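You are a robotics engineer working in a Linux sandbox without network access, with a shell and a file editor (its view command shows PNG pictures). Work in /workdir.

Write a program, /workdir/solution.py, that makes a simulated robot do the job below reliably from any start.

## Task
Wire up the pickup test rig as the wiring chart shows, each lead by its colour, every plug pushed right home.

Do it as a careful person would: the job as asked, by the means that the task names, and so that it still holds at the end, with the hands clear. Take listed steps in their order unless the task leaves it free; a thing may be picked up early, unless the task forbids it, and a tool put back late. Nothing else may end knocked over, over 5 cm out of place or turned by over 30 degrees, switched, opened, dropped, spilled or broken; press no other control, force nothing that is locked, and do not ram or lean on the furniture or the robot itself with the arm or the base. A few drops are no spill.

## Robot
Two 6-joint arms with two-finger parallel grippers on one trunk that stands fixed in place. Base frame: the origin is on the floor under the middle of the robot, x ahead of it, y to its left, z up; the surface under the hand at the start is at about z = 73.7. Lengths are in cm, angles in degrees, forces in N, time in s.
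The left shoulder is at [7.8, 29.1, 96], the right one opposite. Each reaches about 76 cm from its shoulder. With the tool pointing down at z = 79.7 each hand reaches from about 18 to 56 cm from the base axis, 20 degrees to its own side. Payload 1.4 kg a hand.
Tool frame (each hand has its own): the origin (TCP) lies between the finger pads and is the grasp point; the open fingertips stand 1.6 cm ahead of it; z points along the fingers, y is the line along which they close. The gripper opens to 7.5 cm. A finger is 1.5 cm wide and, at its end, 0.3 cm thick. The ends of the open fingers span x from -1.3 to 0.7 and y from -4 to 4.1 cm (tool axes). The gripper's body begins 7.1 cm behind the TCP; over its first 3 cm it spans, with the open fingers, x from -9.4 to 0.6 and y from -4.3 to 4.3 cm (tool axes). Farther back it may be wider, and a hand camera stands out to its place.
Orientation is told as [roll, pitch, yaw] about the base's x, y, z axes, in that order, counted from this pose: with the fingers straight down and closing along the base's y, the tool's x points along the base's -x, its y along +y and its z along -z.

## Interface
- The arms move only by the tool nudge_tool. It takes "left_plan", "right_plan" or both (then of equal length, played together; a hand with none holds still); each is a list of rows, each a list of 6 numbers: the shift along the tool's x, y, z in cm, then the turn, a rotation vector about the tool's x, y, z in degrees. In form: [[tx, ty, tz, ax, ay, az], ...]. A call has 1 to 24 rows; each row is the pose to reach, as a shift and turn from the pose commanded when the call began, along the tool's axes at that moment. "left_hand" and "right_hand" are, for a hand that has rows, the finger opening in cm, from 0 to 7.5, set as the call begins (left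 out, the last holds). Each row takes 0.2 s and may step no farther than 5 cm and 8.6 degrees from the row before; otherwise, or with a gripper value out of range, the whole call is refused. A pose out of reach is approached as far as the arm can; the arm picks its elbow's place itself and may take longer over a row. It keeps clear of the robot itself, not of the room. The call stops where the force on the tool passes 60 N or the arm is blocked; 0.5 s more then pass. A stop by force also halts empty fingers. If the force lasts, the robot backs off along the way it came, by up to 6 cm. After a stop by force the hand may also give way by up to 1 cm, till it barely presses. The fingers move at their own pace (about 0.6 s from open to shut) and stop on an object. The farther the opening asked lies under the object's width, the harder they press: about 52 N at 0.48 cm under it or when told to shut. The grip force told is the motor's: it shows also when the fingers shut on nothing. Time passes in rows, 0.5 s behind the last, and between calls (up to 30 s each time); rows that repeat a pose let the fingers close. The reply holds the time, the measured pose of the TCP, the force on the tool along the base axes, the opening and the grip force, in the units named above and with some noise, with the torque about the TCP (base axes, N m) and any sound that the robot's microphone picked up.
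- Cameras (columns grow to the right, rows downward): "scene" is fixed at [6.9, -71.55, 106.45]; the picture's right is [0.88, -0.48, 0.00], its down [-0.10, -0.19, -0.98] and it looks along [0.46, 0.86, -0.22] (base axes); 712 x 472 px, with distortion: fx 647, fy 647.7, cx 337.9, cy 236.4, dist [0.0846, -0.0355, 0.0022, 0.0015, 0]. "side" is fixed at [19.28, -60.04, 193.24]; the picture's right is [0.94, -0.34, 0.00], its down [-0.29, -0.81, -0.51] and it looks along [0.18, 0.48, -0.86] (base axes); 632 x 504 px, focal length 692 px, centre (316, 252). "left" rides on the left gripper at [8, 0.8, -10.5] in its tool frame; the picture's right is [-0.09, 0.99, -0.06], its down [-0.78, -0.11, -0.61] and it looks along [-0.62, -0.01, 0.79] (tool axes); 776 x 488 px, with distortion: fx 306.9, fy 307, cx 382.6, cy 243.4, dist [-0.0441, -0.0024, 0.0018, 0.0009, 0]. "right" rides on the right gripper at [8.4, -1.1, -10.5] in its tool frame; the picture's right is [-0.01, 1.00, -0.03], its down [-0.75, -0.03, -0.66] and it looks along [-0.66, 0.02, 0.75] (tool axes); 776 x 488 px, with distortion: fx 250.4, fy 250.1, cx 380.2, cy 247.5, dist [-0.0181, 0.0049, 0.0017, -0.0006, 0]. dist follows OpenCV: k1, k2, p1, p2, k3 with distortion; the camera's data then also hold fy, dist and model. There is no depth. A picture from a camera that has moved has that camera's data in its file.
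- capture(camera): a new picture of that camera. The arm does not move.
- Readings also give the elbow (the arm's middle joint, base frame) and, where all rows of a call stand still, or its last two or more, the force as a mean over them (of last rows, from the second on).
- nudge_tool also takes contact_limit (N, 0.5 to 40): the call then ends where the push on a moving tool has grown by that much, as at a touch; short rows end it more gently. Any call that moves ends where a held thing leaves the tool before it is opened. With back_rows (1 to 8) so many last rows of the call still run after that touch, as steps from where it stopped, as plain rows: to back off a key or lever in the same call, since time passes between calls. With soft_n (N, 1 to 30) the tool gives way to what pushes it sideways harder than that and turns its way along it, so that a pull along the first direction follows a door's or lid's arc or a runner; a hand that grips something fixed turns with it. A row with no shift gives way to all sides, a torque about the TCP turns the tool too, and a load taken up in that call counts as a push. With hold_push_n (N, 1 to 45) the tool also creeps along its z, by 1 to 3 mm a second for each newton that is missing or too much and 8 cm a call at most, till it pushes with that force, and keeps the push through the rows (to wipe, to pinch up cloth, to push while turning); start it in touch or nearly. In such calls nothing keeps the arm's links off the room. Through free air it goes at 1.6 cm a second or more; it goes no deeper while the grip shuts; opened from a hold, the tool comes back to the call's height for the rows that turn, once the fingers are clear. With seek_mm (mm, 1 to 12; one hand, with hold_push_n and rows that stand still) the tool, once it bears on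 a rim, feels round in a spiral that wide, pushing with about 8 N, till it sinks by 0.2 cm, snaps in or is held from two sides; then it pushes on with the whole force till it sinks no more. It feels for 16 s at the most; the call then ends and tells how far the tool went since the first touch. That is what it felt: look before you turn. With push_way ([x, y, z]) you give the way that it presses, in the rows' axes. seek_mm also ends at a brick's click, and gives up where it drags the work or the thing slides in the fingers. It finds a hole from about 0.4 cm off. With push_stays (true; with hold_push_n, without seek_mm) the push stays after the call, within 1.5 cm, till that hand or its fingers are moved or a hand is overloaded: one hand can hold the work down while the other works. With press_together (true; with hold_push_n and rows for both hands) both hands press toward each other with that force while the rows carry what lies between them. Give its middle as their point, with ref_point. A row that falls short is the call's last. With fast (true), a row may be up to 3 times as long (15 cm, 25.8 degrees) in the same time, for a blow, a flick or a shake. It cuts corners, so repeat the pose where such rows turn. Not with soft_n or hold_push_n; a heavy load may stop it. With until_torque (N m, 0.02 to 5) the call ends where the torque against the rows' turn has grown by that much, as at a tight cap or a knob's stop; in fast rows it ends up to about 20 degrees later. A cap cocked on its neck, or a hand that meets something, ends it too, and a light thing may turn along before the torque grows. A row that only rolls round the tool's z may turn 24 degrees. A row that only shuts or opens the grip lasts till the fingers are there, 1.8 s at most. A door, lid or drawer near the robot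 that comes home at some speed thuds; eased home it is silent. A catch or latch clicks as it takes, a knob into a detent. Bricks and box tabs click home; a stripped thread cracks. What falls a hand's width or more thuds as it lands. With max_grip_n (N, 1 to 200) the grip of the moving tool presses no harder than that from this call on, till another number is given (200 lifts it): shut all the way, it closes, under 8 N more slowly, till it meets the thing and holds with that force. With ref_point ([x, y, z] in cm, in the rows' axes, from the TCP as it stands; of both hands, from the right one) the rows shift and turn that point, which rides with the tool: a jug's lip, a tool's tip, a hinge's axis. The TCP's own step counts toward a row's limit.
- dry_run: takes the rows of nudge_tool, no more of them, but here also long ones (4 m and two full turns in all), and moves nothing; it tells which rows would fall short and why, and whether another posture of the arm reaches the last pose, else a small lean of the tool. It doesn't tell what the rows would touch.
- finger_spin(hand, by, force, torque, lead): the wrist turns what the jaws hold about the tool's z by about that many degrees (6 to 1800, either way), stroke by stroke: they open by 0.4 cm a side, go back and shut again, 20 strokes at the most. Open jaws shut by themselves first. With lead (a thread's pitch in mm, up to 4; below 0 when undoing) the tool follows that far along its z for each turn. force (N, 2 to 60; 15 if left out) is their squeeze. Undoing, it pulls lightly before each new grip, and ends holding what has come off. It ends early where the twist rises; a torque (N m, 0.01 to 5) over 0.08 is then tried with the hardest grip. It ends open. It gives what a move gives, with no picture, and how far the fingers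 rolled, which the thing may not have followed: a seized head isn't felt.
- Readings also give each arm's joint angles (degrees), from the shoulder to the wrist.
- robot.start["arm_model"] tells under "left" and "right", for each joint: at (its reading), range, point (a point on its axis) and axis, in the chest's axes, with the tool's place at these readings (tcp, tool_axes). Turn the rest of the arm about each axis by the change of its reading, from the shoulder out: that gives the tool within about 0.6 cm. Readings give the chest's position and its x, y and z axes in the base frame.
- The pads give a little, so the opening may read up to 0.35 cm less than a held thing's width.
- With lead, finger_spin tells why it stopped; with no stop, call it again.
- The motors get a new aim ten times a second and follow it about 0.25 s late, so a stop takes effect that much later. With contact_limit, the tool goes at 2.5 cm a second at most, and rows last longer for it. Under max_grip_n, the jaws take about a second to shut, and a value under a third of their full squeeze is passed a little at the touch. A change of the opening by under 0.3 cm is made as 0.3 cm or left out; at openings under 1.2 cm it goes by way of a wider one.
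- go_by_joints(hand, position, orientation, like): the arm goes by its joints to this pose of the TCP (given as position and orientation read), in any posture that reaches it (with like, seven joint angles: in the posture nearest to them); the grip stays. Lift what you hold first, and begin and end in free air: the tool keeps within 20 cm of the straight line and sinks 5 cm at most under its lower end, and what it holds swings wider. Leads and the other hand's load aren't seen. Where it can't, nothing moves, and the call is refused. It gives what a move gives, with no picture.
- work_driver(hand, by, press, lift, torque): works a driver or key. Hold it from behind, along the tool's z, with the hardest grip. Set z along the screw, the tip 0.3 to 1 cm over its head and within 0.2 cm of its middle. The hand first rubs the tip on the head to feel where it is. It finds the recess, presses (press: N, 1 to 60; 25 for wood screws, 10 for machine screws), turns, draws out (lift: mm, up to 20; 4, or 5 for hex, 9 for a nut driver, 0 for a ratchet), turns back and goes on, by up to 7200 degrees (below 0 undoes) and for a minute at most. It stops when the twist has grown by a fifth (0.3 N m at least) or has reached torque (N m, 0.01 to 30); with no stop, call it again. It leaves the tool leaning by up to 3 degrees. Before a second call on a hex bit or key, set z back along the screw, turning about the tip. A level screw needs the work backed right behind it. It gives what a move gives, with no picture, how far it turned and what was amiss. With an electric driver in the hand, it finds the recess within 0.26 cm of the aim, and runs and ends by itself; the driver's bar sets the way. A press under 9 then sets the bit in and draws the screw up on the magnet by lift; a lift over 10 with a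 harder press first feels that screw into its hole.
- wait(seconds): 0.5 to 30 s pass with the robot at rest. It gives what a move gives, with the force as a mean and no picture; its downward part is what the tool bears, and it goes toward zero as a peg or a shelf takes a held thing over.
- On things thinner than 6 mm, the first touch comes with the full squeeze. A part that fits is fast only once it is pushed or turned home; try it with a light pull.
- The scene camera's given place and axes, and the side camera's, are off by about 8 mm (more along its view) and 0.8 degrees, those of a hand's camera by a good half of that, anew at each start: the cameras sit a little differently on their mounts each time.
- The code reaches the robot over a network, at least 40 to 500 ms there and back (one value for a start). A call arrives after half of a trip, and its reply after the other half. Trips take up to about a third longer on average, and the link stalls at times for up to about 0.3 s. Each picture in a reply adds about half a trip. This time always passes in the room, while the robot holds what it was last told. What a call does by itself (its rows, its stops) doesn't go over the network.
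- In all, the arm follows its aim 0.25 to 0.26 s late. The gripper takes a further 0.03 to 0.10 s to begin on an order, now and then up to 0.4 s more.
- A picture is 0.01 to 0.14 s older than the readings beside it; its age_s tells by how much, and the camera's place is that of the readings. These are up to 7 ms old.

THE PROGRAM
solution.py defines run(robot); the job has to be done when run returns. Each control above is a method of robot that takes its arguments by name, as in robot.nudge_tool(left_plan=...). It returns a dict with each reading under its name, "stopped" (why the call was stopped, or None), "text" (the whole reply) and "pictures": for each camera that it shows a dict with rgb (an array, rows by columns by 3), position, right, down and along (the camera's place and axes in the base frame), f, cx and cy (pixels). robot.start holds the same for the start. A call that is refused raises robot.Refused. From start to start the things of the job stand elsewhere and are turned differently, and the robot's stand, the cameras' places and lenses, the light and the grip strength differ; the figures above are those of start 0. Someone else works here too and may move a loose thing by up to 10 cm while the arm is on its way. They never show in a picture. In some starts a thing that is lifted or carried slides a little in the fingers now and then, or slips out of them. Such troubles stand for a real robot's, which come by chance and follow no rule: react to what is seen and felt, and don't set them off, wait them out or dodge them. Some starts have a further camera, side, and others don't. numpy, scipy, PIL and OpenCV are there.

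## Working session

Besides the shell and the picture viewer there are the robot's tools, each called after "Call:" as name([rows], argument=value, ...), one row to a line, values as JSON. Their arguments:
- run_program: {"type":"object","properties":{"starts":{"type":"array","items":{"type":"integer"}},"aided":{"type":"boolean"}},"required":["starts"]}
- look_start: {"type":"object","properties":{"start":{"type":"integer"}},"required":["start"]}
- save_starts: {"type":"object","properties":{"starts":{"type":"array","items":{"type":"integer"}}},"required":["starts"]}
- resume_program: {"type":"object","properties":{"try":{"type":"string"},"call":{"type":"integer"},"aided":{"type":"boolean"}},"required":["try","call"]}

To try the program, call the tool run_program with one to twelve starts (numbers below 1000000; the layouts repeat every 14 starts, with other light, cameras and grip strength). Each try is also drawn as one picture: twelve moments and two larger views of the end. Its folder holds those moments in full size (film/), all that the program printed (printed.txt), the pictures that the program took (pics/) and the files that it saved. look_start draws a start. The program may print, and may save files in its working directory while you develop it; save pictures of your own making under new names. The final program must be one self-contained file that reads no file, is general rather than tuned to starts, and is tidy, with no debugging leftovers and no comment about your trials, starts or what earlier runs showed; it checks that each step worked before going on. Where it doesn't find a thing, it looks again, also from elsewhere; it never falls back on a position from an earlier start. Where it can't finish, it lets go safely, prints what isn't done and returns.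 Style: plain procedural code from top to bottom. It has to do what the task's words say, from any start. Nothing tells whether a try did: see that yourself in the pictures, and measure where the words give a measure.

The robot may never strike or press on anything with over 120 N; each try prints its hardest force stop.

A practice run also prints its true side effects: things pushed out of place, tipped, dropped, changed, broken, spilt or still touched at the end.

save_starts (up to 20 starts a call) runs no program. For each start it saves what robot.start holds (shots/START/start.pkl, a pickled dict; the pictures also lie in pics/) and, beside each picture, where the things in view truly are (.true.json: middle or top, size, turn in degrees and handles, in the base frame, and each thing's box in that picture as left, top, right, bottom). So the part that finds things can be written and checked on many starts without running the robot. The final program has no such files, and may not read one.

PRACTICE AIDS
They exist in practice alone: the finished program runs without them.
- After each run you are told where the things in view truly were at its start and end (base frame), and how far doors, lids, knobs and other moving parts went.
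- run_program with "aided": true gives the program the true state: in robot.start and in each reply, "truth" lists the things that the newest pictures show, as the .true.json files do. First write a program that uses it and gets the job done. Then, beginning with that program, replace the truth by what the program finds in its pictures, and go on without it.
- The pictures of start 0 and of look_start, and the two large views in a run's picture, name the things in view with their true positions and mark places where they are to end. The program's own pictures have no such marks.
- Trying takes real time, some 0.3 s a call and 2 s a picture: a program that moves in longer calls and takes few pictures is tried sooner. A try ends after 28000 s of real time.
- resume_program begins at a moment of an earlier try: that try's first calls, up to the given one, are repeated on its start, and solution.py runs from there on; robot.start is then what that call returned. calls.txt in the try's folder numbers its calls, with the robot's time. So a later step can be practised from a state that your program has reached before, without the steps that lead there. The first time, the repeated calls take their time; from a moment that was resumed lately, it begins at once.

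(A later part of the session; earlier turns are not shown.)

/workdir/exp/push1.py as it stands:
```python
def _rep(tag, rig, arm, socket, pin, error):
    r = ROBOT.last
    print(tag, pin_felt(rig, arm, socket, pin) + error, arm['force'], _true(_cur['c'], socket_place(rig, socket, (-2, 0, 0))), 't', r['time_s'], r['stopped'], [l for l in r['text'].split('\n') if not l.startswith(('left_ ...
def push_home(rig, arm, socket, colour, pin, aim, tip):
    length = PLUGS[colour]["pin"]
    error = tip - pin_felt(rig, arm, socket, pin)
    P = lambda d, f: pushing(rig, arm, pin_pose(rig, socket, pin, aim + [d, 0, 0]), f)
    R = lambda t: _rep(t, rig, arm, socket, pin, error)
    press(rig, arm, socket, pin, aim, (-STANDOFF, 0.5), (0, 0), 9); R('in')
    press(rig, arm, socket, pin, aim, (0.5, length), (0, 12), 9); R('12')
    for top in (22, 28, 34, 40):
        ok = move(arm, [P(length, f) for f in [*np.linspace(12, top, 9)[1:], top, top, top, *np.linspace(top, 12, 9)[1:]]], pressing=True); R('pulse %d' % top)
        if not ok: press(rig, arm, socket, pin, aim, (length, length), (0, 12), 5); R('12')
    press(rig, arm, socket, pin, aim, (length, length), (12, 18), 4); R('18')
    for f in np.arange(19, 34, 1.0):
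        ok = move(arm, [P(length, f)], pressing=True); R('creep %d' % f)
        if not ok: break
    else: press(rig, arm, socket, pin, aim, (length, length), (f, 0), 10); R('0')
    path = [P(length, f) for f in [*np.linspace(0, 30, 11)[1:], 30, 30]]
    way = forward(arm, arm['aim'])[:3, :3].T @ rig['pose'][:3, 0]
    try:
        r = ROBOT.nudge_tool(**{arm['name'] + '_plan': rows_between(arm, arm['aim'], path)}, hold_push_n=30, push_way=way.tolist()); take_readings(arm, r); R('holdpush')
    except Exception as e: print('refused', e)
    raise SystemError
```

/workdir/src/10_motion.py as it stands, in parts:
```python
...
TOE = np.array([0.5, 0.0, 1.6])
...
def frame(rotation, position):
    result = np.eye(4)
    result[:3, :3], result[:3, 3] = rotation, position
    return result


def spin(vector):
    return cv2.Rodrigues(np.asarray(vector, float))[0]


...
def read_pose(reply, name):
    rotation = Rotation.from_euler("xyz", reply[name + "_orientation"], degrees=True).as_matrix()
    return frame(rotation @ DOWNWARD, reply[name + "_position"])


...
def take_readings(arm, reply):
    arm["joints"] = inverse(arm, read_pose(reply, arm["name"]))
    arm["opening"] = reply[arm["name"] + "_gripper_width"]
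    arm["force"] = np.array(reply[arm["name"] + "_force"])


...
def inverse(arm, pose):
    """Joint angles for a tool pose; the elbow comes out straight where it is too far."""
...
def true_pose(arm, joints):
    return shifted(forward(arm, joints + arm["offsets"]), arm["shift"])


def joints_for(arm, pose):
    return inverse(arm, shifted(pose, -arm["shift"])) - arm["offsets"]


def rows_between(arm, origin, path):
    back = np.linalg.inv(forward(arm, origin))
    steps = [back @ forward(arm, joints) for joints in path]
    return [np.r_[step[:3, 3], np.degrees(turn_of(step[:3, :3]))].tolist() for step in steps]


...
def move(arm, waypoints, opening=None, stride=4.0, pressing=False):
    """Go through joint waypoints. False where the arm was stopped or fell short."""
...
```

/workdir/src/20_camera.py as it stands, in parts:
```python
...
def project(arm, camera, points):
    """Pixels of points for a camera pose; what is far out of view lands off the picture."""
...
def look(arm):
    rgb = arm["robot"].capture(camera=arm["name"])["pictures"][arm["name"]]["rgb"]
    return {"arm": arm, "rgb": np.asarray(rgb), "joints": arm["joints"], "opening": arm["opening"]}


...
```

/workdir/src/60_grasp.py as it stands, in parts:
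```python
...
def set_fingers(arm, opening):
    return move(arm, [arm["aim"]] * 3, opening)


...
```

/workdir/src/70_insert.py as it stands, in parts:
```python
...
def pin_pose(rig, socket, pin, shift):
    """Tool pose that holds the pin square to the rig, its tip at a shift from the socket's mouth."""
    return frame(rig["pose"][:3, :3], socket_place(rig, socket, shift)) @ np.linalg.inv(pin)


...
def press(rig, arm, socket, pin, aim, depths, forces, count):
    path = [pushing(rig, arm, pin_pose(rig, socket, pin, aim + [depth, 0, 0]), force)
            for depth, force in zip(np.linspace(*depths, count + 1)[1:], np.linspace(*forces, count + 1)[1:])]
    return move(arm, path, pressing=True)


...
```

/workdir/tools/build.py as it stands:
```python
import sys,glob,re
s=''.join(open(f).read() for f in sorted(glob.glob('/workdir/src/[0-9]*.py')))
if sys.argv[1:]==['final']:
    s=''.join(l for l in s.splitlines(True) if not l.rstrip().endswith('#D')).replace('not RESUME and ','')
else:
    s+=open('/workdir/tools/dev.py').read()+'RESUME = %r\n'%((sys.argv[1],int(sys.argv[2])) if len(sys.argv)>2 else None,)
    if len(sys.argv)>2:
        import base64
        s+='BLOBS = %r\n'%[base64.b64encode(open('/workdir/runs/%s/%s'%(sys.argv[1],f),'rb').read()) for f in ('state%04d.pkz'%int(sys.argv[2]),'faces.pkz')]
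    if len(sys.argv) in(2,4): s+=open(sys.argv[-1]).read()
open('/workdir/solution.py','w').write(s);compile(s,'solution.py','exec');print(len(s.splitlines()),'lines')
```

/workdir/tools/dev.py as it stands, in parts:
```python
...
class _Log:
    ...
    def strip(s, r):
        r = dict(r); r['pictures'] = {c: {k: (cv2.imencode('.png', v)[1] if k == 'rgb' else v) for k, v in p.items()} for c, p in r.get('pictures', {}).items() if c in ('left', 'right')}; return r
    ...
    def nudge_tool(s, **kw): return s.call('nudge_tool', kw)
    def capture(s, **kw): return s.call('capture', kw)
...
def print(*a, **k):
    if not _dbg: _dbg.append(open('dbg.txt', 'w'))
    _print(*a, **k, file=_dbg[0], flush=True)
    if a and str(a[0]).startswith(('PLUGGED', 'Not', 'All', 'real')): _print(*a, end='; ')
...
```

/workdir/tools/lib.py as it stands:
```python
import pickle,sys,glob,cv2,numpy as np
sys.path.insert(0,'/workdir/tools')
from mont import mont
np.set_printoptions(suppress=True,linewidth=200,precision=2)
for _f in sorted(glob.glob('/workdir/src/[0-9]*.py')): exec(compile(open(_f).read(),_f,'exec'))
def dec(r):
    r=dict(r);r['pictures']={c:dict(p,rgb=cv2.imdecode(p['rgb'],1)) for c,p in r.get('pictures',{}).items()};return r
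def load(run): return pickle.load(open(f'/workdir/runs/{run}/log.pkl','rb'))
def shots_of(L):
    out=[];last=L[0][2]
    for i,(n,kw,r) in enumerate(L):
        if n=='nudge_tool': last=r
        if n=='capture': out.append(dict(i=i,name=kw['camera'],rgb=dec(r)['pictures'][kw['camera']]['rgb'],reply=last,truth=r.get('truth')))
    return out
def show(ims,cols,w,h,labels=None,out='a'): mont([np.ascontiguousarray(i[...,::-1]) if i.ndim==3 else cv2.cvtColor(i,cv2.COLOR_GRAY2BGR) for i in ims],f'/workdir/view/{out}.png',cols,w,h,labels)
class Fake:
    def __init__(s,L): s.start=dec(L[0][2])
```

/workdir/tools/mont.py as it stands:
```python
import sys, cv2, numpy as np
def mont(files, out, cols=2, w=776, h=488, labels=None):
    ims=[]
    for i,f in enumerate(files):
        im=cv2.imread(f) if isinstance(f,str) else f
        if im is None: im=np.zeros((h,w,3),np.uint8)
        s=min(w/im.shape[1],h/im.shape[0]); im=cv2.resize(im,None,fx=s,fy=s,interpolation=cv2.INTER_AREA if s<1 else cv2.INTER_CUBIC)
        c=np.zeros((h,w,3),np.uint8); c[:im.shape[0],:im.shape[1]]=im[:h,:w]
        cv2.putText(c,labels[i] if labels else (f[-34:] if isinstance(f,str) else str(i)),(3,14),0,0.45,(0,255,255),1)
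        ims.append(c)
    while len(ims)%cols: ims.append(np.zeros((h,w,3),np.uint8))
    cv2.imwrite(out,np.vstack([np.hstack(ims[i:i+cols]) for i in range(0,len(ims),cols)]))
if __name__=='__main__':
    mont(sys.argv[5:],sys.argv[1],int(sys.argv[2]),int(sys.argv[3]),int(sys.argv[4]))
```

```bash
cd /workdir && head -5 exp/push1.py > /dev/null; python3 - <<'E'
s=open('/workdir/exp/push1.py').read()
head=s[:s.index("    for top in")]
open('/workdir/exp/push2.py','w').write(head+'''    press(rig, arm, socket, pin, aim, (length, length), (12, 16), 3); R('16')
    press(rig, arm, socket, pin, aim, (length, 1.0), (16, 0), 6); R('0')
    set_fingers(arm, 2.2); R('open')
    pivot = TOE + pin[:3, 2] * 0.55
    def tilted(a, deeper):
        turn = frame(np.eye(3), pivot - np.array([0, 0, deeper])) @ frame(spin(np.radians([0, a, 0])), np.zeros(3)) @ frame(np.eye(3), -pivot)
        return turn @ pin
    pins = [tilted(a, a / 50) for a in np.linspace(0, 23, 6)]
    path = [joints_for(arm, pin_pose(rig, socket, p, aim + [1.0, 0, 0])) for p in pins]
    print(np.degrees(path[-1]))
    move(arm, path); pin = pins[-1]; R('tilted'); print(ROBOT.last['left_orientation']); look(arm); ROBOT.capture(camera='scene')
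    set_fingers(arm, 0); R('shut'); print(arm['opening']); look(arm)
    press(rig, arm, socket, pin, aim, (1.0, length), (0, 14), 6); R('14')
    for f in np.arange(16, 44, 2.0):
        ok = move(arm, [P(length, f)], pressing=True); R('creep %d' % f)
        if not ok: break
    raise SystemError
''')
open('/workdir/exp/push3.py','w').write(head+'''    for top in (24, 28, 32, 36, 40, 45, 50):
        path = [P(length, f) for f in [*np.linspace(12, top, 4)[1:], top, *np.linspace(top, 12, 4)[1:]]]
        r = ROBOT.nudge_tool(**{arm['name'] + '_plan': rows_between(arm, arm['aim'], path)}, fast=True); take_readings(arm, r); R('fast %d' % top)
        if r['stopped']:
            arm['aim'] = arm['joints']; press(rig, arm, socket, pin, aim, (length, length), (0, 12), 5); R('12')
    raise SystemError
''')
E
sed -i "s/, \[l for l in reply\[\"text\"\].split(\"\\\\n\") if not l.startswith((\"left_\", \"right_\", \"chest\"))\])  #D/, [l[:150] for l in reply[\"text\"].split(\"\\\\n\") if \"out of reach\" in l])  #D/" src/10_motion.py; grep -n SHORT src/10_motion.py; sed -i "s/'stops so'))\]/'stops so', 'stopped'))]/" exp/push?.py;  python3 tools/build.py 016_start0 122 exp/push2.py
```

```text
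194:            print("SHORT", arm["name"], reply["stopped"], astray, [l[:150] for l in reply["text"].split("\n") if "out of reach" in l])  #D
1308 lines
```

Call:
resume_program(try="runs/016_start0", call=122, aided=true)

```text
start 0: the program ran to its end; ended at 238 s after 43 calls; force stops 0; side effects: rig red lead b is still touched; picture: runs/019_start0/film.png
truly, at the start (base frame, cm): red lead middle [31.8, 39.2, 74.1]; red jack plug middle [21.1, 37.9, 74.3], turned 91.0 degrees; red jack plug middle [23.0, 42.3, 74.2], turned 79.0 degrees; yellow lead middle [42.3, -24.1, 74.1]; yellow jack plug middle [33.5, -13.1, 74.2], turned 55.0 degrees; yellow jack plug middle [43.2, -10.6, 74.2], turned 9.0 degrees; green lead middle [45.6, -15.2, 74.0]; green jack plug middle [37.1, -1.6, 74.2], turned -116.0 degrees; green jack plug middle [36.6, 1.2, 74.2], turned 39.0 degrees; blue lead middle [38.1, 32.4, 74.5]; blue jack plug middle [30.6, 29.5, 74.4], turned 48.0 degrees; blue jack plug middle [25.2, 32.5, 74.4], turned 107.0 degrees; white lead middle [38.9, 13.9, 74.1]; white jack plug middle [28.0, 18.2, 74.4], turned 61.0 degrees; white jack plug middle [30.1, 21.9, 74.4], turned 60.0 degrees
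truly, at the end (base frame, cm): red lead middle [38.3, 33.0, 75.8]; red jack plug middle [23.5, 36.4, 74.2], turned -94.0 degrees; red jack plug middle [51.4, 26.3, 77.8], turned -86.0 degrees; yellow lead middle [42.3, -24.1, 74.1]; yellow jack plug middle [33.5, -13.1, 74.2], turned 55.0 degrees; yellow jack plug middle [43.2, -10.6, 74.2], turned 9.0 degrees; green lead middle [45.6, -15.2, 74.0]; green jack plug middle [37.1, -1.6, 74.2], turned -116.0 degrees; green jack plug middle [36.6, 1.2, 74.2], turned 39.0 degrees; blue lead middle [38.1, 32.4, 74.4]; blue jack plug middle [30.7, 29.5, 74.4], turned 49.0 degrees; blue jack plug middle [25.2, 32.5, 74.4], turned 107.0 degrees; white lead middle [38.9, 13.9, 74.1]; white jack plug middle [28.0, 18.2, 74.4], turned 61.0 degrees; white jack plug middle [30.1, 21.9, 74.4], turned 60.0 degrees; teal pickup box middle [41.8, 60.8, 75.4], turned -96.0 degrees
CRASH SystemError
real 82 s, cpu 3 s, calls 44;
```

```bash
cd /workdir && d=$(ls -td runs/* | head -1); echo $d; grep -v "^  seen" $d/dbg.txt | cut -c1-200 | sed -n '10,45p'; python3 tools/build.py 016_start0 122 exp/push3.py
```

```text
runs/019_start0
  held #138 [-2.52  0.    3.08] TRUE [41.5, 21.5, 74.2] -80 90
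   tip [-2.91  0.05  0.13] (20, 20) #141 TRUE [46.7, 25.9, 77.8] 5 91
   tip [-0.87 -0.3   0.1 ] (20, 20) #143 TRUE [48.8, 25.8, 77.8] 5 91
   tip [-0.5   0.07 -0.02] (20, 20) #145 TRUE [49.1, 26.2, 77.7] 5 91
in [0.46 0.04 0.04] [-2.2 -0.1  0.5] TRUE [50.1, 26.3, 77.8] 5 91 t 214.0 None []
12 [ 1.57 -0.02  0.32] [-10.9  -1.4  -2.1] TRUE [50.8, 26.2, 77.8] 5 91 t 216.6 None []
16 [1.73 0.   0.34] [-17.5  -1.4   0.7] TRUE [50.9, 26.3, 77.8] 5 91 t 217.9 None []
0 [ 1.27 -0.11  0.13] [-1.5 -0.2  1.9] TRUE [50.9, 26.3, 77.8] 5 91 t 219.9 None []
open [ 1.16 -0.02  0.03] [ 0.1 -0.6  0.9] TRUE [50.9, 26.3, 77.8] 5 91 t 221.5 None []
[ -7.72  36.35 121.01 -33.14 -10.51  -6.49]
tilted [1.18 0.11 0.12] [ 0.2 -0.3  0.8] TRUE [50.9, 26.3, 77.8] 5 91 t 223.4 None []
[-0.1, -56.2, 4.9]
shut [ 1.13 -0.09  0.12] [-0.3 -1.   1. ] TRUE [50.8, 26.2, 77.8] 5 92 t 225.8 None []
0.97
14 [1.5  0.03 0.36] [-16.5  -0.2   1. ] TRUE [50.9, 26.2, 77.8] 4 92 t 228.2 None []
creep 16 [1.54 0.03 0.39] [-17.3  -1.8   0.7] TRUE [50.9, 26.3, 77.8] 4 92 t 229.2 None []
creep 18 [ 1.6  -0.    0.37] [-18.5  -2.5   2.7] TRUE [50.9, 26.3, 77.8] 4 92 t 230.1 None []
creep 20 [1.69 0.01 0.47] [-20.6  -1.3   0.5] TRUE [50.9, 26.3, 77.8] 4 92 t 231.1 None []
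creep 22 [1.73 0.01 0.51] [-21.1  -1.8  -0.4] TRUE [50.9, 26.3, 77.8] 4 92 t 232.1 None []
creep 24 [1.77 0.05 0.52] [-20.   -1.6  -2.7] TRUE [51.0, 26.3, 77.8] 4 92 t 233.1 None []
creep 26 [1.84 0.02 0.58] [-23.5  -2.2  -1.1] TRUE [51.0, 26.3, 77.8] 4 92 t 234.0 None []
  HEARD ['heard: snap']
creep 28 [2.09 0.   0.63] [-14.3  -2.1  -7.3] TRUE [51.3, 26.3, 77.8] 4 92 t 235.0 None ['heard: snap']
creep 30 [2.27 0.03 0.68] [-23.5  -1.8  -3.7] TRUE [51.4, 26.3, 77.8] 4 92 t 235.9 None []
SHORT left stopped in row 1 (left hand): the arm was blocked; the commanded pose is now the measured one False []
creep 32 [ 1.75 -0.06  0.13] [-4.5  0.2  2.8] TRUE [51.4, 26.3, 77.8] 4 92 t 237.4 stopped in row 1 (left hand): the arm was blocked; the commanded pose is now the measured one []
Traceback (most recent call last):
  File "solution.py", line 1241, in run
    try: _run(ROBOT)
         ~~~~^^^^^^^
  File "solution.py", line 1205, in run
    wire_lead(rig, colour, ends)
    ~~~~~~~~~^^^^^^^^^^^^^^^^^^^
  File "solution.py", line 1187, in wire_lead
    elif plug_in(rig, step["arm"], step["socket"], grip):
         ~~~~~~~^^^^^^^^^^^^^^^^^^^^^^^^^^^^^^^^^^^^^^^^
1297 lines
```

Call:
resume_program(try="runs/016_start0", call=122, aided=true)

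```text
start 0: the program ran to its end; ended at 239 s after 38 calls; force stops 0; side effects: rig red lead b is still touched; picture: runs/020_start0/film.png
truly, at the start (base frame, cm): red lead middle [31.8, 39.2, 74.1]; red jack plug middle [21.1, 37.9, 74.3], turned 91.0 degrees; red jack plug middle [23.0, 42.3, 74.2], turned 79.0 degrees; yellow lead middle [42.3, -24.1, 74.1]; yellow jack plug middle [33.5, -13.1, 74.2], turned 55.0 degrees; yellow jack plug middle [43.2, -10.6, 74.2], turned 9.0 degrees; green lead middle [45.6, -15.2, 74.0]; green jack plug middle [37.1, -1.6, 74.2], turned -116.0 degrees; green jack plug middle [36.6, 1.2, 74.2], turned 39.0 degrees; blue lead middle [38.1, 32.4, 74.5]; blue jack plug middle [30.6, 29.5, 74.4], turned 48.0 degrees; blue jack plug middle [25.2, 32.5, 74.4], turned 107.0 degrees; white lead middle [38.9, 13.9, 74.1]; white jack plug middle [28.0, 18.2, 74.4], turned 61.0 degrees; white jack plug middle [30.1, 21.9, 74.4], turned 60.0 degrees
truly, at the end (base frame, cm): red lead middle [38.3, 33.0, 76.0]; red jack plug middle [23.4, 36.4, 74.2], turned -92.0 degrees; red jack plug middle [51.3, 26.3, 78.0], turned -83.0 degrees; yellow lead middle [42.3, -24.1, 74.1]; yellow jack plug middle [33.5, -13.1, 74.2], turned 55.0 degrees; yellow jack plug middle [43.2, -10.6, 74.2], turned 9.0 degrees; green lead middle [45.6, -15.2, 74.0]; green jack plug middle [37.1, -1.6, 74.2], turned -116.0 degrees; green jack plug middle [36.6, 1.2, 74.2], turned 39.0 degrees; blue lead middle [38.1, 32.4, 74.4]; blue jack plug middle [30.7, 29.5, 74.4], turned 49.0 degrees; blue jack plug middle [25.2, 32.5, 74.4], turned 107.0 degrees; white lead middle [38.9, 13.9, 74.1]; white jack plug middle [28.0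, 18.2, 74.4], turned 61.0 degrees; white jack plug middle [30.1, 21.9, 74.4], turned 60.0 degrees; teal pickup box middle [41.8, 60.8, 75.4], turned -96.0 degrees
CRASH SystemError
real 85 s, cpu 3 s, calls 39;
```

```bash
cd /workdir && d=$(ls -td runs/* | head -1); echo $d; grep -v "^  seen" $d/dbg.txt | cut -c1-200 | sed -n '10,30p'
```

```text
runs/020_start0
  held #138 [-2.52  0.    3.09] TRUE [41.4, 21.5, 74.2] -80 90
   tip [-2.87 -0.02  0.21] (20, 20) #141 TRUE [46.7, 25.9, 77.9] 5 91
   tip [-0.85 -0.28  0.12] (20, 20) #143 TRUE [48.7, 25.8, 77.8] 5 91
   tip [-0.53  0.05 -0.  ] (20, 20) #145 TRUE [49.0, 26.2, 77.7] 5 91
in [ 0.48 -0.02 -0.01] [-2.8  0.   1. ] TRUE [50.0, 26.3, 77.7] 5 91 t 213.8 None []
12 [ 1.63 -0.03  0.35] [-12.1  -0.3  -1.3] TRUE [50.8, 26.2, 77.8] 5 91 t 216.4 None []
fast 24 [ 1.76 -0.02  0.28] [-12.9  -1.6   4.3] TRUE [51.0, 26.3, 77.8] 4 91 t 218.6 None []
fast 28 [ 1.41 -0.08  0.16] [ 1.  -0.7 -4. ] TRUE [50.9, 26.3, 77.8] 5 91 t 220.4 stopped in row 6 (left hand): the arm was blocked; the commanded pose is now the measured one []
12 [ 1.82 -0.02  0.38] [-13.3  -2.3  -0.7] TRUE [50.9, 26.3, 77.8] 5 91 t 222.2 None []
fast 32 [ 1.86 -0.12  0.25] [ 2.9 -0.3 -6.2] TRUE [51.4, 26.3, 77.9] 5 91 t 223.8 stopped in row 5 (left hand): the arm was blocked; the commanded pose is now the measured one ['heard: snap']
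12 [ 2.18 -0.04  0.39] [-7.9 -1.3 -3.3] TRUE [51.4, 26.3, 77.8] 5 91 t 225.7 None []
fast 36 [ 1.92 -0.13  0.29] [-0.9  0.5 -2.7] TRUE [51.4, 26.3, 77.9] 6 90 t 227.4 stopped in row 5 (left hand): the arm was blocked; the commanded pose is now the measured one []
12 [ 2.21 -0.04  0.45] [-11.5  -2.    1.3] TRUE [51.4, 26.3, 77.9] 5 91 t 229.2 None []
fast 40 [ 1.97 -0.1   0.41] [-1.8 -0.4 -2.8] TRUE [51.4, 26.3, 78.0] 7 87 t 230.8 stopped in row 5 (left hand): the arm was blocked; the commanded pose is now the measured one []
12 [ 2.21 -0.04  0.45] [-11.7  -0.5  -0.7] TRUE [51.4, 26.3, 77.9] 7 88 t 232.6 None []
fast 45 [ 2.11 -0.04  0.8 ] [  7.3   0.1 -15.3] TRUE [51.3, 26.3, 78.0] 7 87 t 234.2 stopped in row 5 (left hand): the arm was blocked; the commanded pose is now the measured one []
12 [ 2.21 -0.04  0.4 ] [-11.2  -1.5  -3.3] TRUE [51.3, 26.3, 78.0] 7 88 t 235.9 None []
fast 50 [ 2.17 -0.03  1.  ] [ 22.7   0.4 -34.6] TRUE [51.4, 26.3, 77.9] 7 88 t 237.5 stopped in row 4 (left hand): the arm was blocked; the commanded pose is now the measured one []
12 [ 2.19 -0.03  0.32] [-13.8  -0.6  -1.5] TRUE [51.3, 26.3, 78.0] 7 88 t 239.2 None []
Traceback (most recent call last):
  File "solution.py", line 1241, in run
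```

```bash
cd /workdir && python3 - <<'E'
import pickle
L=pickle.load(open('/workdir/runs/019_start0/log.pkl','rb'))
print([t for t in L[-1][2]['truth'] if 'red' in t['name']])
E
for s in 0 1 8 10; do grep -A1 "^  held" runs/016_start$s/dbg.txt | grep -v "^--" | awk '/held/{h=$2" "$(NF-1)" "$NF} /tip/{printf "%s>%s/%s  ", h, $(NF-1), $NF}'; echo; echo; done; grep -B7 -A12 "#136 " runs/016_start8/dbg.txt | cut -c1-200
```

```text
[{'name': 'red lead', 'centre': [38.3, 33.0, 75.8], 'corners': [[49.0, 26.1, 77.8], [49.0, 26.1, 77.8], [25.8, 36.2, 74.2], [25.8, 36.2, 74.2]], 'top_z': 77.8}, {'name': 'red jack plug', 'centre': [23.5, 36.4, 74.2], 'size': [1.1, 1.1, 5.2], 'yaw': -94.0, 'tilt': 90, 'foot_top_z': [73.6, 74.9]}, {'name': 'red jack plug', 'centre': [51.4, 26.3, 77.8], 'size': [1.1, 1.1, 5.2], 'yaw': -86.0, 'tilt': 92, 'foot_top_z': [77.0, 78.7]}]
#138 -79 90>5/91  #265 -4 90>5/92  #397 -1 90>6/92  #517 -1 90>6/92  #647 2 91>7/93  #771 4 91>8/92  #916 0 90>5/90  #964 -77 90>5/93  #1084 65 90>5/90  #1172 36 87>9/87  #1228 15 82>18/82  #1283 18 83>20/82  #1354 18 82>19/81  #1446 19 82>15/84  #1555 17 81>21/81  #1683 20 82>18/83  #1733 20 82>18/83  #1885 45 90>12/93  #1950 2 91>5/90  #2006 -81 90>182/91  #2122 -31 84>-20/86  #2266 -44 76>-44/73  #2398 0 88>1/88  #2545 3 87>-2/86  #2732 29 82>13/85  #2863 16 82>10/86  #2995 14 83>9/86  #3125 14 82>9/87  #3261 15 82>14/82  #3393 13 83>9/86  #3533 14 82>9/87  #3638 23 90>5/91  #3846 211 80>217/81  #3987 114 90>6/91  #4048 145 90>185/90  #4213 246 97>187/98  #4291 151 90>186/92  

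#132 267 90>-5/91  #298 43 90>2/92  #369 3 90>-4/90  #424 18 90>-3/90  #774 24 90>-3/90  #819 81 93>5/96  #955 -11 88>15/92  

#129 -75 83>-20/83  #258 172 90>181/89  #330 5 87>-5/90  #387 49 84>-8/87  #546 -13 91>-6/90  #657 -5 91>-2/93  #781 -5 91>-2/93  #897 -5 91>-2/93  #1018 -3 91>-2/92  #1134 93 91>0/93  #1278 51 91>-4/90  #1317 -4 90>-5/90  #1535 -84 90>160/91  #1612 147 90>175/90  

#132 229 87>-23/88  #194 89 89>191/88  #324 -80 90>-11/94  #440 176 99>197/101  #615 69 90>-2/91  #671 9 87>-8/86  #788 -12 83>-9/85  #914 -15 79>-16/79  #1020 -20 90>-4/91  #1057 -12 90>-6/89  #1170 -14 90>-4/92  #1283 25 90>0/93  #1347 -13 90>-2/92  #1372 -5 90>-1/92  #1416 -15 90>-6/91  #1445 -10 90>6/93  #1489 -52 88>-3/92  #1516 -5 90>-11/89  #1575 6 90>3/94  #1600 -8 90>6/94  #1662 18 82>-50/82  #1759 -82 83>-88/83  #1832 8 90>-6/90  #1897 8 90>19/91  #1981 138 90>176/90  #2071 136 90>-1/91  #2113 91 90>166/89  #2233 -17 90>-11/92  

  grip {'tilt': 35.0, 'reversed': 0.0, 'roll': 0.0, 'final': 1.0, 'aside': 0.0, 'along': -0.55, 'opening': 2.5, 'crowding': 0.0, 'across': 0.0} TRUE [34.1, 32.9, 75.4] -78 83
    down 0.1 [-0.11 -0.04  0.33] [-1.5  0.8  6.6]
    down 0.6 [-0.11 -0.04  0.31] [-4.6  3.2 13.5]
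  width 0.99
  held #129 [-2.53  0.    3.09] TRUE [33.6, 32.7, 75.4] -75 83
   tip [-2.61  0.2   0.3 ] (20, 20) #132 TRUE [44.2, 31.8, 79.2] -20 83
   tip [-0.8   0.07  0.02] (20, 20) #134 TRUE [46.0, 31.5, 78.9] -20 83
   tip [-0.57 -0.05  0.01] (20, 20) #136 TRUE [46.2, 31.4, 78.9] -19 84
    push 0 reached 0.52 [ 0.52 -0.01 -0.  ] [-0.9 -0.5 -0.6] 0.97 TRUE [47.3, 31.3, 78.9] -19 84
    push 2 reached 1.22 [ 1.27 -0.03  0.29] [-3.3 -0.5 -1.1] 0.97 TRUE [48.0, 31.3, 79.2] -19 84
    push 3 reached 1.29 [ 1.38 -0.03  0.27] [-6.4  0.2  2.3] 0.97 TRUE [48.0, 31.3, 79.2] -20 83
    push 6 reached 1.39 [ 1.59 -0.06  0.37] [-7.4  0.7  1.1] 0.97 TRUE [48.1, 31.2, 79.2] -20 83
    push 10 reached 1.43 [ 1.74 -0.1   0.43] [-8.7  1.5 -1.3] 0.97 TRUE [48.2, 31.2, 79.2] -20 83
    push 14 reached 1.44 [ 1.85 -0.09  0.46] [-12.7   1.6   0.1] 0.97 TRUE [48.2, 31.2, 79.2] -20 83
    push 17 reached 1.53 [ 2.05 -0.14  0.48] [-17.4   1.3  -0.5] 0.97 TRUE [48.3, 31.2, 79.2] -19 84
    push 20 reached 1.52 [ 2.16 -0.14  0.58] [-18.9   1.4  -2.7] 0.97 TRUE [48.3, 31.2, 79.2] -19 84
    push 24 reached 1.50 [ 2.24 -0.17  0.63] [-20.3   2.   -3.3] 0.97 TRUE [48.3, 31.2, 79.2] -19 84
SHORT left stopped in row 4 (left hand): the arm was blocked; the commanded pose is now the measured one False ['time_s: 203.8', "left joints allow a turn about the tool's z of: [110.0, -130.0]", 'sto
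   tip [ 1.56 -0.    0.21] (20, 20) #147 TRUE [48.3, 31.2, 79.2] -19 84
   tip [ 0.25 -0.23  0.42] (20, 20) #149 TRUE [47.0, 31.1, 79.2] -17 85
```

```bash
cd /workdir && cat > tools/mkheld.py <<'E'
exec(open('/workdir/tools/lib.py').read())
import gzip,os
out=[]
for run in sys.argv[2:]:
    L=load(run);st=sorted(glob.glob(f'/workdir/runs/{run}/state*'))[0];rig=pickle.load(gzip.open(st));rig['clutter']=None
    cur=None
    for i,(n,kw,r) in enumerate(L):
        if n=='nudge_tool': last=r
        if 'note' not in kw: continue
        nm=kw['camera'];a=rig['arms'][nm=='right'];note=kw['note']
        if note[0]=='held': cur=dict(run=run,i=i,colour=note[1],pin=note[2],arm=a,rig=rig,views=[]);out.append(cur)
        if len(cur['views'])>=4: continue
        j=inverse(a,read_pose(last,nm));p=true_pose(a,j)[:3,3]
        T=[t for t in r.get('truth',[]) if t['name']==note[1]+' jack plug']
        t=min(T,key=lambda t:np.linalg.norm(t['centre']-p)) if T else None
        cur['views'].append(dict(arm=a,rgb=dec(r)['pictures'][nm]['rgb'],joints=j,opening=last[nm+'_gripper_width'],truth=t,note=note,i=i))
pickle.dump(out,open(sys.argv[1],'wb'));print(len(out))
E
OMP_NUM_THREADS=1 python3 tools/mkheld.py /tmp/held.pkl 016_start0 016_start1 016_start8 016_start10; cat > /tmp/v.py <<'E'
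exec(open('/workdir/tools/lib.py').read())
H=pickle.load(open('/tmp/held.pkl','rb'))
sel=[('016_start0',k) for k in(1084,1228,1885,2266,2732,3846,3987,4213)]+[('016_start10',k) for k in(440,615,914,1662,2071)]+[('016_start8',k) for k in(387,1535)]+[('016_start1',298)]
ims=[];lab=[]
for h in H:
    if (h['run'],h['i']) in sel:
      for v in h['views'][:2]:
        a=h['arm'];c=project(a,a['mount'],np.array([0.2,0,1.3])).astype(int);r=int(a['focal'][0]*0.16)
        ims.append(cv2.resize(v['rgb'][c[1]-r:c[1]+r,c[0]-r:c[0]+r][::-1,::-1],(200,200),interpolation=cv2.INTER_CUBIC));lab.append(f"{h['run'][9:]} #{v['i']} t{v['truth']['tilt']}")
show(ims,8,200,200,lab)
E
OMP_NUM_THREADS=1 python3 /tmp/v.py
```

```text
86
```

View /workdir/view/a.png

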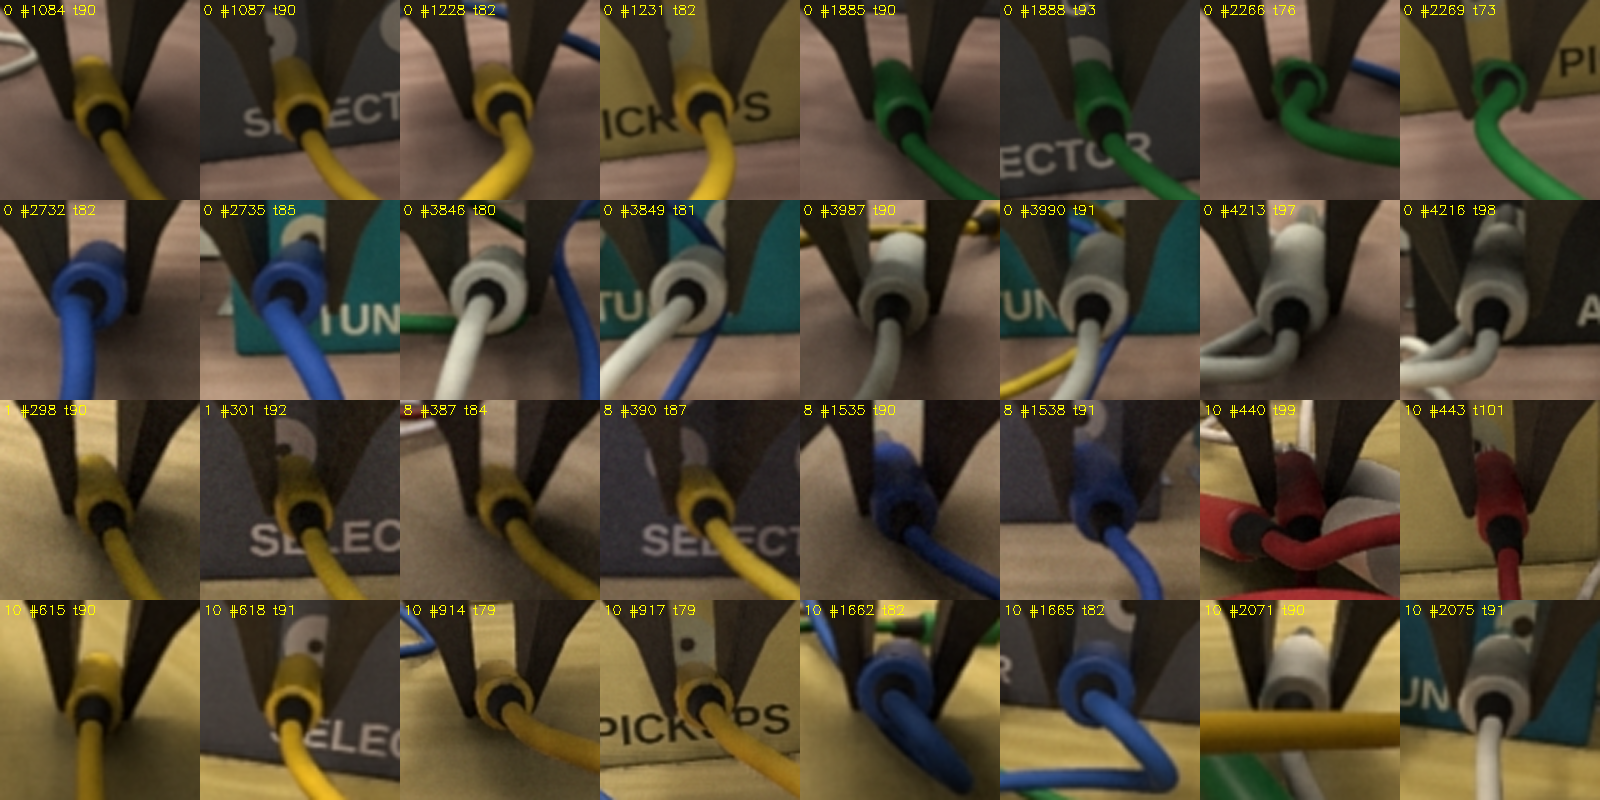

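```bash
cd /workdir && cat > tools/steps.py <<'E'
import sys,re
for run in sys.argv[1:]:
    print(run);txt=open(f'/workdir/runs/{run}/dbg.txt').read();prev=None;rep=0
    for blk in txt.split('\n== ')[1:]:
        L=blk.split('\n');m=re.match(r"(\w+) \('?(\w*)'?,? ?(\d*)\) #(\d+) t (\S+)",L[0]);o=[]
        for l in L[1:]:
            if l.startswith(' plan'):
                g=re.match(r' plan (\w)\w+ \[ *(\S+) +(\S+).*?tilt (\S+) rev (\d) -> (.*) cost',l);to=re.sub(r'array|[()\[\] ]','',g[6])
                o.append('%s(%.0f,%.0f) t%s r%s>%s'%(g[1],float(g[2]),float(g[3]),g[4],g[5],to))
            elif l.startswith('  grip'): o.append('true'+','.join(l.split()[-2:]))
            elif l.startswith('  width'): o.append('w'+l.split()[1])
            elif 'NO ROUTE' in l: o.append('NOROUTE')
            elif 'lost at' in l or 'no plan' in l: o.append(l.strip())
            elif l.startswith('PLUGGED'): o.append('OK')
            elif 'left the tool' in l: o.append('LEFT')
        key=(m[2],[re.sub(r'[-\d.,]+','',x) for x in o])
        if key==prev: rep+=1;continue
        if rep: print('   x%d'%rep)
        rep=0;prev=key;print(' ',m[2],m[3],'#'+m[4],' '.join(o))
E
python3 tools/steps.py 016_start1 016_start8 016_start10 016_start0 | cut -c1-130
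```

```text
016_start1
  red 0 #97 l(23,43) t-15 r1>38.5,16.5,-105 true190,90 w0.98
  red 1 #116 l(39,17) t35 r0>A true268,90 w0.98 OK
  red 2 #153 l(26,36) t0 r0>34.,15.,0 NOROUTE
   x11
  yellow 0 #261 l(27,5) t0 r1>35.5,7.5,30 true96,90 w0.98
  yellow 1 #278 l(37,7) t35 r0>B true43,90 w0.98
  yellow 2 #323 l(28,10) t35 r0>B NOROUTE
  yellow 3 #332 l(27,10) t0 r0>35.5,7.5,0 true47,90 w1.01
  yellow 4 #349 l(35,7) t35 r0>B true3,90 w0.98 OK
  yellow 5 #390 l(22,-1) t-15 r0>35.5,18.,15 true26,90 w0.98
  yellow 6 #411 l(36,18) t35 r0>MIDDLE true16,90 w1.01 OK
  green 0 #444 l(23,-7) t0 r1>35.5,1.5,30 true-31,90
  green 1 #464 l(23,-7) t0 r1>35.5,1.5,30 NOROUTE
   x12
  blue 0 #648 l(23,28) t-15 r1>37.,-1.5,15 true173,90 w1.29
  blue 1 #669 NOROUTE NOROUTE NOROUTE NOROUTE NOROUTE NOROUTE NOROUTE NOROUTE l(30,28) t0 r0>35.5,-3.,-15 true-66,90 w1.29
  blue 2 #735 r(36,-3) t0 r0>26.5,3.,105 true145,77 w1.32
  blue 3 #757 r(37,-1) t35 r0>selectorOUT true23,90 w1.29 OK
  blue 4 #799 r(26,2) t35 r0>IN true82,94 w1.29
   x1
  blue 6 #997 no plan 1
  white 0 #1003 r(36,7) t0 r1>23.5,-30.,-75 true64,91 w1.29
  white 1 #1030 r(23,-30) t35 r0>INPUT NOROUTE
   x12
    #1188 
016_start8
  red 0 #97 l(27,53) t0 r1>34.,33.,-60 true189,90 w0.97
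  red 1 #116 l(34,33) t35 r0>NECK true-78,83 w0.99
  red 2 #245 l(38,32) t35 r0>NECK true174,90 w0.97 OK
  red 3 #299 l(27,47) t0 r0>38.5,15.,0 true160,90 w0.99
  red 4 #317 l(39,16) t35 r0>A true5,87 w0.97 OK
  yellow 0 #354 l(30,6) t0 r1>35.5,15.,45 true120,90 w0.97
  yellow 1 #371 l(36,14) t35 r0>B true47,84 w0.96
  yellow 2 #509 l(34,16) t35 r0>B true-13,90
  yellow 3 #533 l(34,16) t35 r0>B true-13,90 w0.93
   x3
  yellow 7 #1002 l(36,15) t35 r0>B true-4,90 w0.93 OK
  yellow 8 #1104 l(34,12) t0 r1>32.5,34.5,90 true141,90 w0.99
  yellow 9 #1121 l(33,34) t35 r0>MIDDLE true93,89 w0.93
  yellow 10 #1248 l(39,38) t0 r0>43.,45.,75 true17,76 w0.99
  yellow 11 #1265 l(42,44) t35 r0>MIDDLE true50,90 w0.97
  yellow 12 #1304 l(37,38) t35 r0>MIDDLE true-4,90 w0.94 LEFT
  yellow 13 #1341 l(47,37) t25 r1>37.,42.,105 lost at hover
  green 0 #1396 l(19,6) t-28 r0>34.,10.5,30 NOROUTE
   x13
  blue 0 #1522 l(22,49) t35 r0>selectorOUT true-82,90 w1.24 OK
  blue 1 #1580 l(32,29) t0 r0>34.,-3.,-15 true-56,90 w1.26
  blue 2 #1597 r(35,-3) t35 r0>IN true147,90 w1.27 OK
  white 0 #1635 r(25,23) t0 r0>34.,-21.,0 NOROUTE
   x13
    #1791 
016_start10
  red 0 #100 l(31,20) t0 r1>35.5,7.5,-105 true182,90 w0.98
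  red 1 #119 l(36,7) t35 r0>NECK true231,87 w0.98
  red 2 #158 l(30,15) t0 r1>34.,6.,-105 true200,90 w0.98
  red 3 #178 l(34,6) t35 r0>NECK true212,88 w0.98
   x2
  red 6 #528 l(41,12) t35 r0>NECK lost at hover
   x7
  yellow 0 #600 r(36,-15) t35 r0>B true68,90 w0.98 OK
  yellow 1 #639 l(33,-12) t0 r0>43.,18.,0 true37,90 w0.98
  yellow 2 #658 l(43,18) t35 r0>MIDDLE true7,86 w0.98
   x5
  yellow 8 #1196 no plan 1
  green 0 #1246 r(32,-31) t0 r0>40.,-10.5,0 true111,90 w0.98
  green 1 #1270 r(41,-10) t35 r0>C true24,90 w0.98
  green 2 #1310 r(35,0) t0 r0>41.5,-10.5,-15 true82,90 w0.98
  green 3 #1334 r(41,-10) t35 r0>C true-14,90 w0.98
   x1
  green 5 #1386 r(40,-7) t0 r0>40.,-12.,-15 true-5,90 w0.98
  green 6 #1403 r(40,-10) t35 r0>C true-16,90 w0.98
   x1
  green 8 #1459 r(42,-7) t0 r0>43.,-25.5,-30 true-5,90 w0.98
  green 9 #1476 r(43,-25) t35 r0>C true-55,88 w0.98
   x1
  green 11 #1545 r(36,-12) t0 r0>43.,-10.5,15 true-14,90 w0.98
  green 12 #1562 r(43,-10) t35 r0>C true5,90 w0.98
   x1
  blue 0 #1612 l(35,32) t-15 r0>34.,-15.,45 true131,90 w1.3
  blue 1 #1634 r(34,-15) t35 r0>selectorOUT true-33,81 w1.27
   x2
  blue 4 #1861 r(53,-15) t35 r0>selectorOUT lost at hover
  blue 5 #1877 r(40,6) t35 r0>selectorOUT true7,90 w1.27
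  blue 6 #1945 r(39,-13) t0 r0>41.5,-24.,-30 true194,82 w1.32
  blue 7 #1968 r(41,-22) t35 r0>IN true137,90 w1.27
  blue 8 #2008 no plan 1
  white 0 #2014 r(38,2) t0 r1>38.5,-30.,-90 true201,90 w1.3
   x1
  white 2 #2055 r(37,-5) t35 r0>tunerOUT true137,90 w1.3
  white 3 #2097 r(36,-36) t35 r0>INPUT true92,90 w1.27
   x1
  white 5 #2262 NOROUTE NOROUTE NOROUTE NOROUTE NOROUTE NOROUTE NOROUTE NOROUTE NOROUTE NOROUTE NOROUTE NOROUTE NOROUTE NOROUTE no
    #2305 
016_start0
  red 0 #103 l(23,43) t0 r1>41.5,22.5,-90 true169,90 w0.97
  red 1 #122 l(42,22) t35 r0>NECK true-80,90 w1.01
   x5
  red 7 #883 l(39,25) t35 r0>NECK true1,90
  red 8 #900 l(39,25) t35 r0>NECK true0,90 w0.97 OK
  red 9 #934 l(26,36) t0 r1>46.,19.5,-90 true176,90 w0.97
  red 10 #951 l(47,20) t35 r0>A true-77,90 w0.97
  red 11 #991 no plan 1
  yellow 0 #1045 l(34,-13) t15 r1>44.5,4.5,60 true145,90 w0.97
  yellow 1 #1064 l(45,5) t35 r0>B true63,89 w0.97 OK
  yellow 2 #1107 r(44,-9) t0 r0>29.5,12.,45 true119,90 w0.97
  yellow 3 #1126 l(29,12) t0 r0>38.5,33.,30 true48,90 w0.97
  yellow 4 #1145 l(39,33) t35 r0>MIDDLE true36,87
  yellow 5 #1159 l(39,33) t35 r0>MIDDLE true36,87 w0.97
   x1
  yellow 7 #1253 l(38,32) t35 r0>MIDDLE true18,82
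  yellow 8 #1270 l(38,32) t35 r0>MIDDLE true18,82 w0.97
   x5
  green 0 #1851 l(37,2) t0 r1>44.5,4.5,30 true129,90 w0.97
  green 1 #1872 l(46,5) t35 r0>C true43,90 w0.97
  green 2 #1913 l(35,4) t0 r0>43.,4.5,0 true20,90 w0.97
  green 3 #1930 l(43,4) t35 r0>C true2,90 w0.97 OK
  green 4 #1972 l(37,-1) t0 r1>37.,42.,90 true-34,90 w0.97
  green 5 #1993 l(37,42) t35 r0>BRIDGE true-79,90 w0.97
   x2
  green 8 #2385 l(39,38) t35 r0>BRIDGE true-2,87 w0.97 OK
  blue 0 #2443 l(24,32) t0 r1>43.,3.,30 NOROUTE
   x1
  blue 2 #2461 l(24,32) t-15 r1>40.,-4.5,15 true186,90 w1.29
  blue 3 #2479 NOROUTE NOROUTE NOROUTE NOROUTE NOROUTE NOROUTE NOROUTE NOROUTE r(41,-4) t35 r0>selectorOUT true2,86 w1.29 OK
  blue 4 #2585 l(31,24) t0 r1>40.,-9.,15 true128,89 w1.29
  blue 5 #2604 NOROUTE NOROUTE NOROUTE NOROUTE NOROUTE NOROUTE NOROUTE NOROUTE NOROUTE NOROUTE NOROUTE NOROUTE NOROUTE NOROUTE NOR
  blue 6 #2850 r(44,-11) t35 r0>IN true17,82 w1.29
   x6
  blue 13 #3664 no plan 1
  white 0 #3730 l(30,21) t0 r1>43.,6.,30 true150,90 w1.29
  white 1 #3747 r(45,7) t15 r0>38.5,-10.5,-45 true14,82 w1.29
   x1
  white 3 #3793 r(31,15) t0 r1>43.,-16.5,-45 true132,90 w1.29 NOROUTE
  white 4 #3823 r(46,-6) t35 r0>tunerOUT true223,80 w1.29
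   x1
  white 6 #4012 r(43,-16) t0 r0>47.5,-24.,-45 true181,90 w1.29
  white 7 #4035 r(47,-23) t35 r0>INPUT true145,90 w1.29
  white 8 #4160 r(45,-27) t0 r0>47.5,-36.,-45 true185,90 w1.29
   x1
  white 10 #4200 r(39,-26) t35 r0>INPUT true246,96 w1.29
  white 11 #4255 r(44,-28) t0 r0>47.5,-37.5,-30 true176,90 w1.29
  white 12 #4272 r(48,-37) t35 r0>INPUT true151,90 w1.29
  white 13 #4325 r(44,-28) t0 r0>47.5,-37.5,-30 true185,90 w1.29
    #4344 
```

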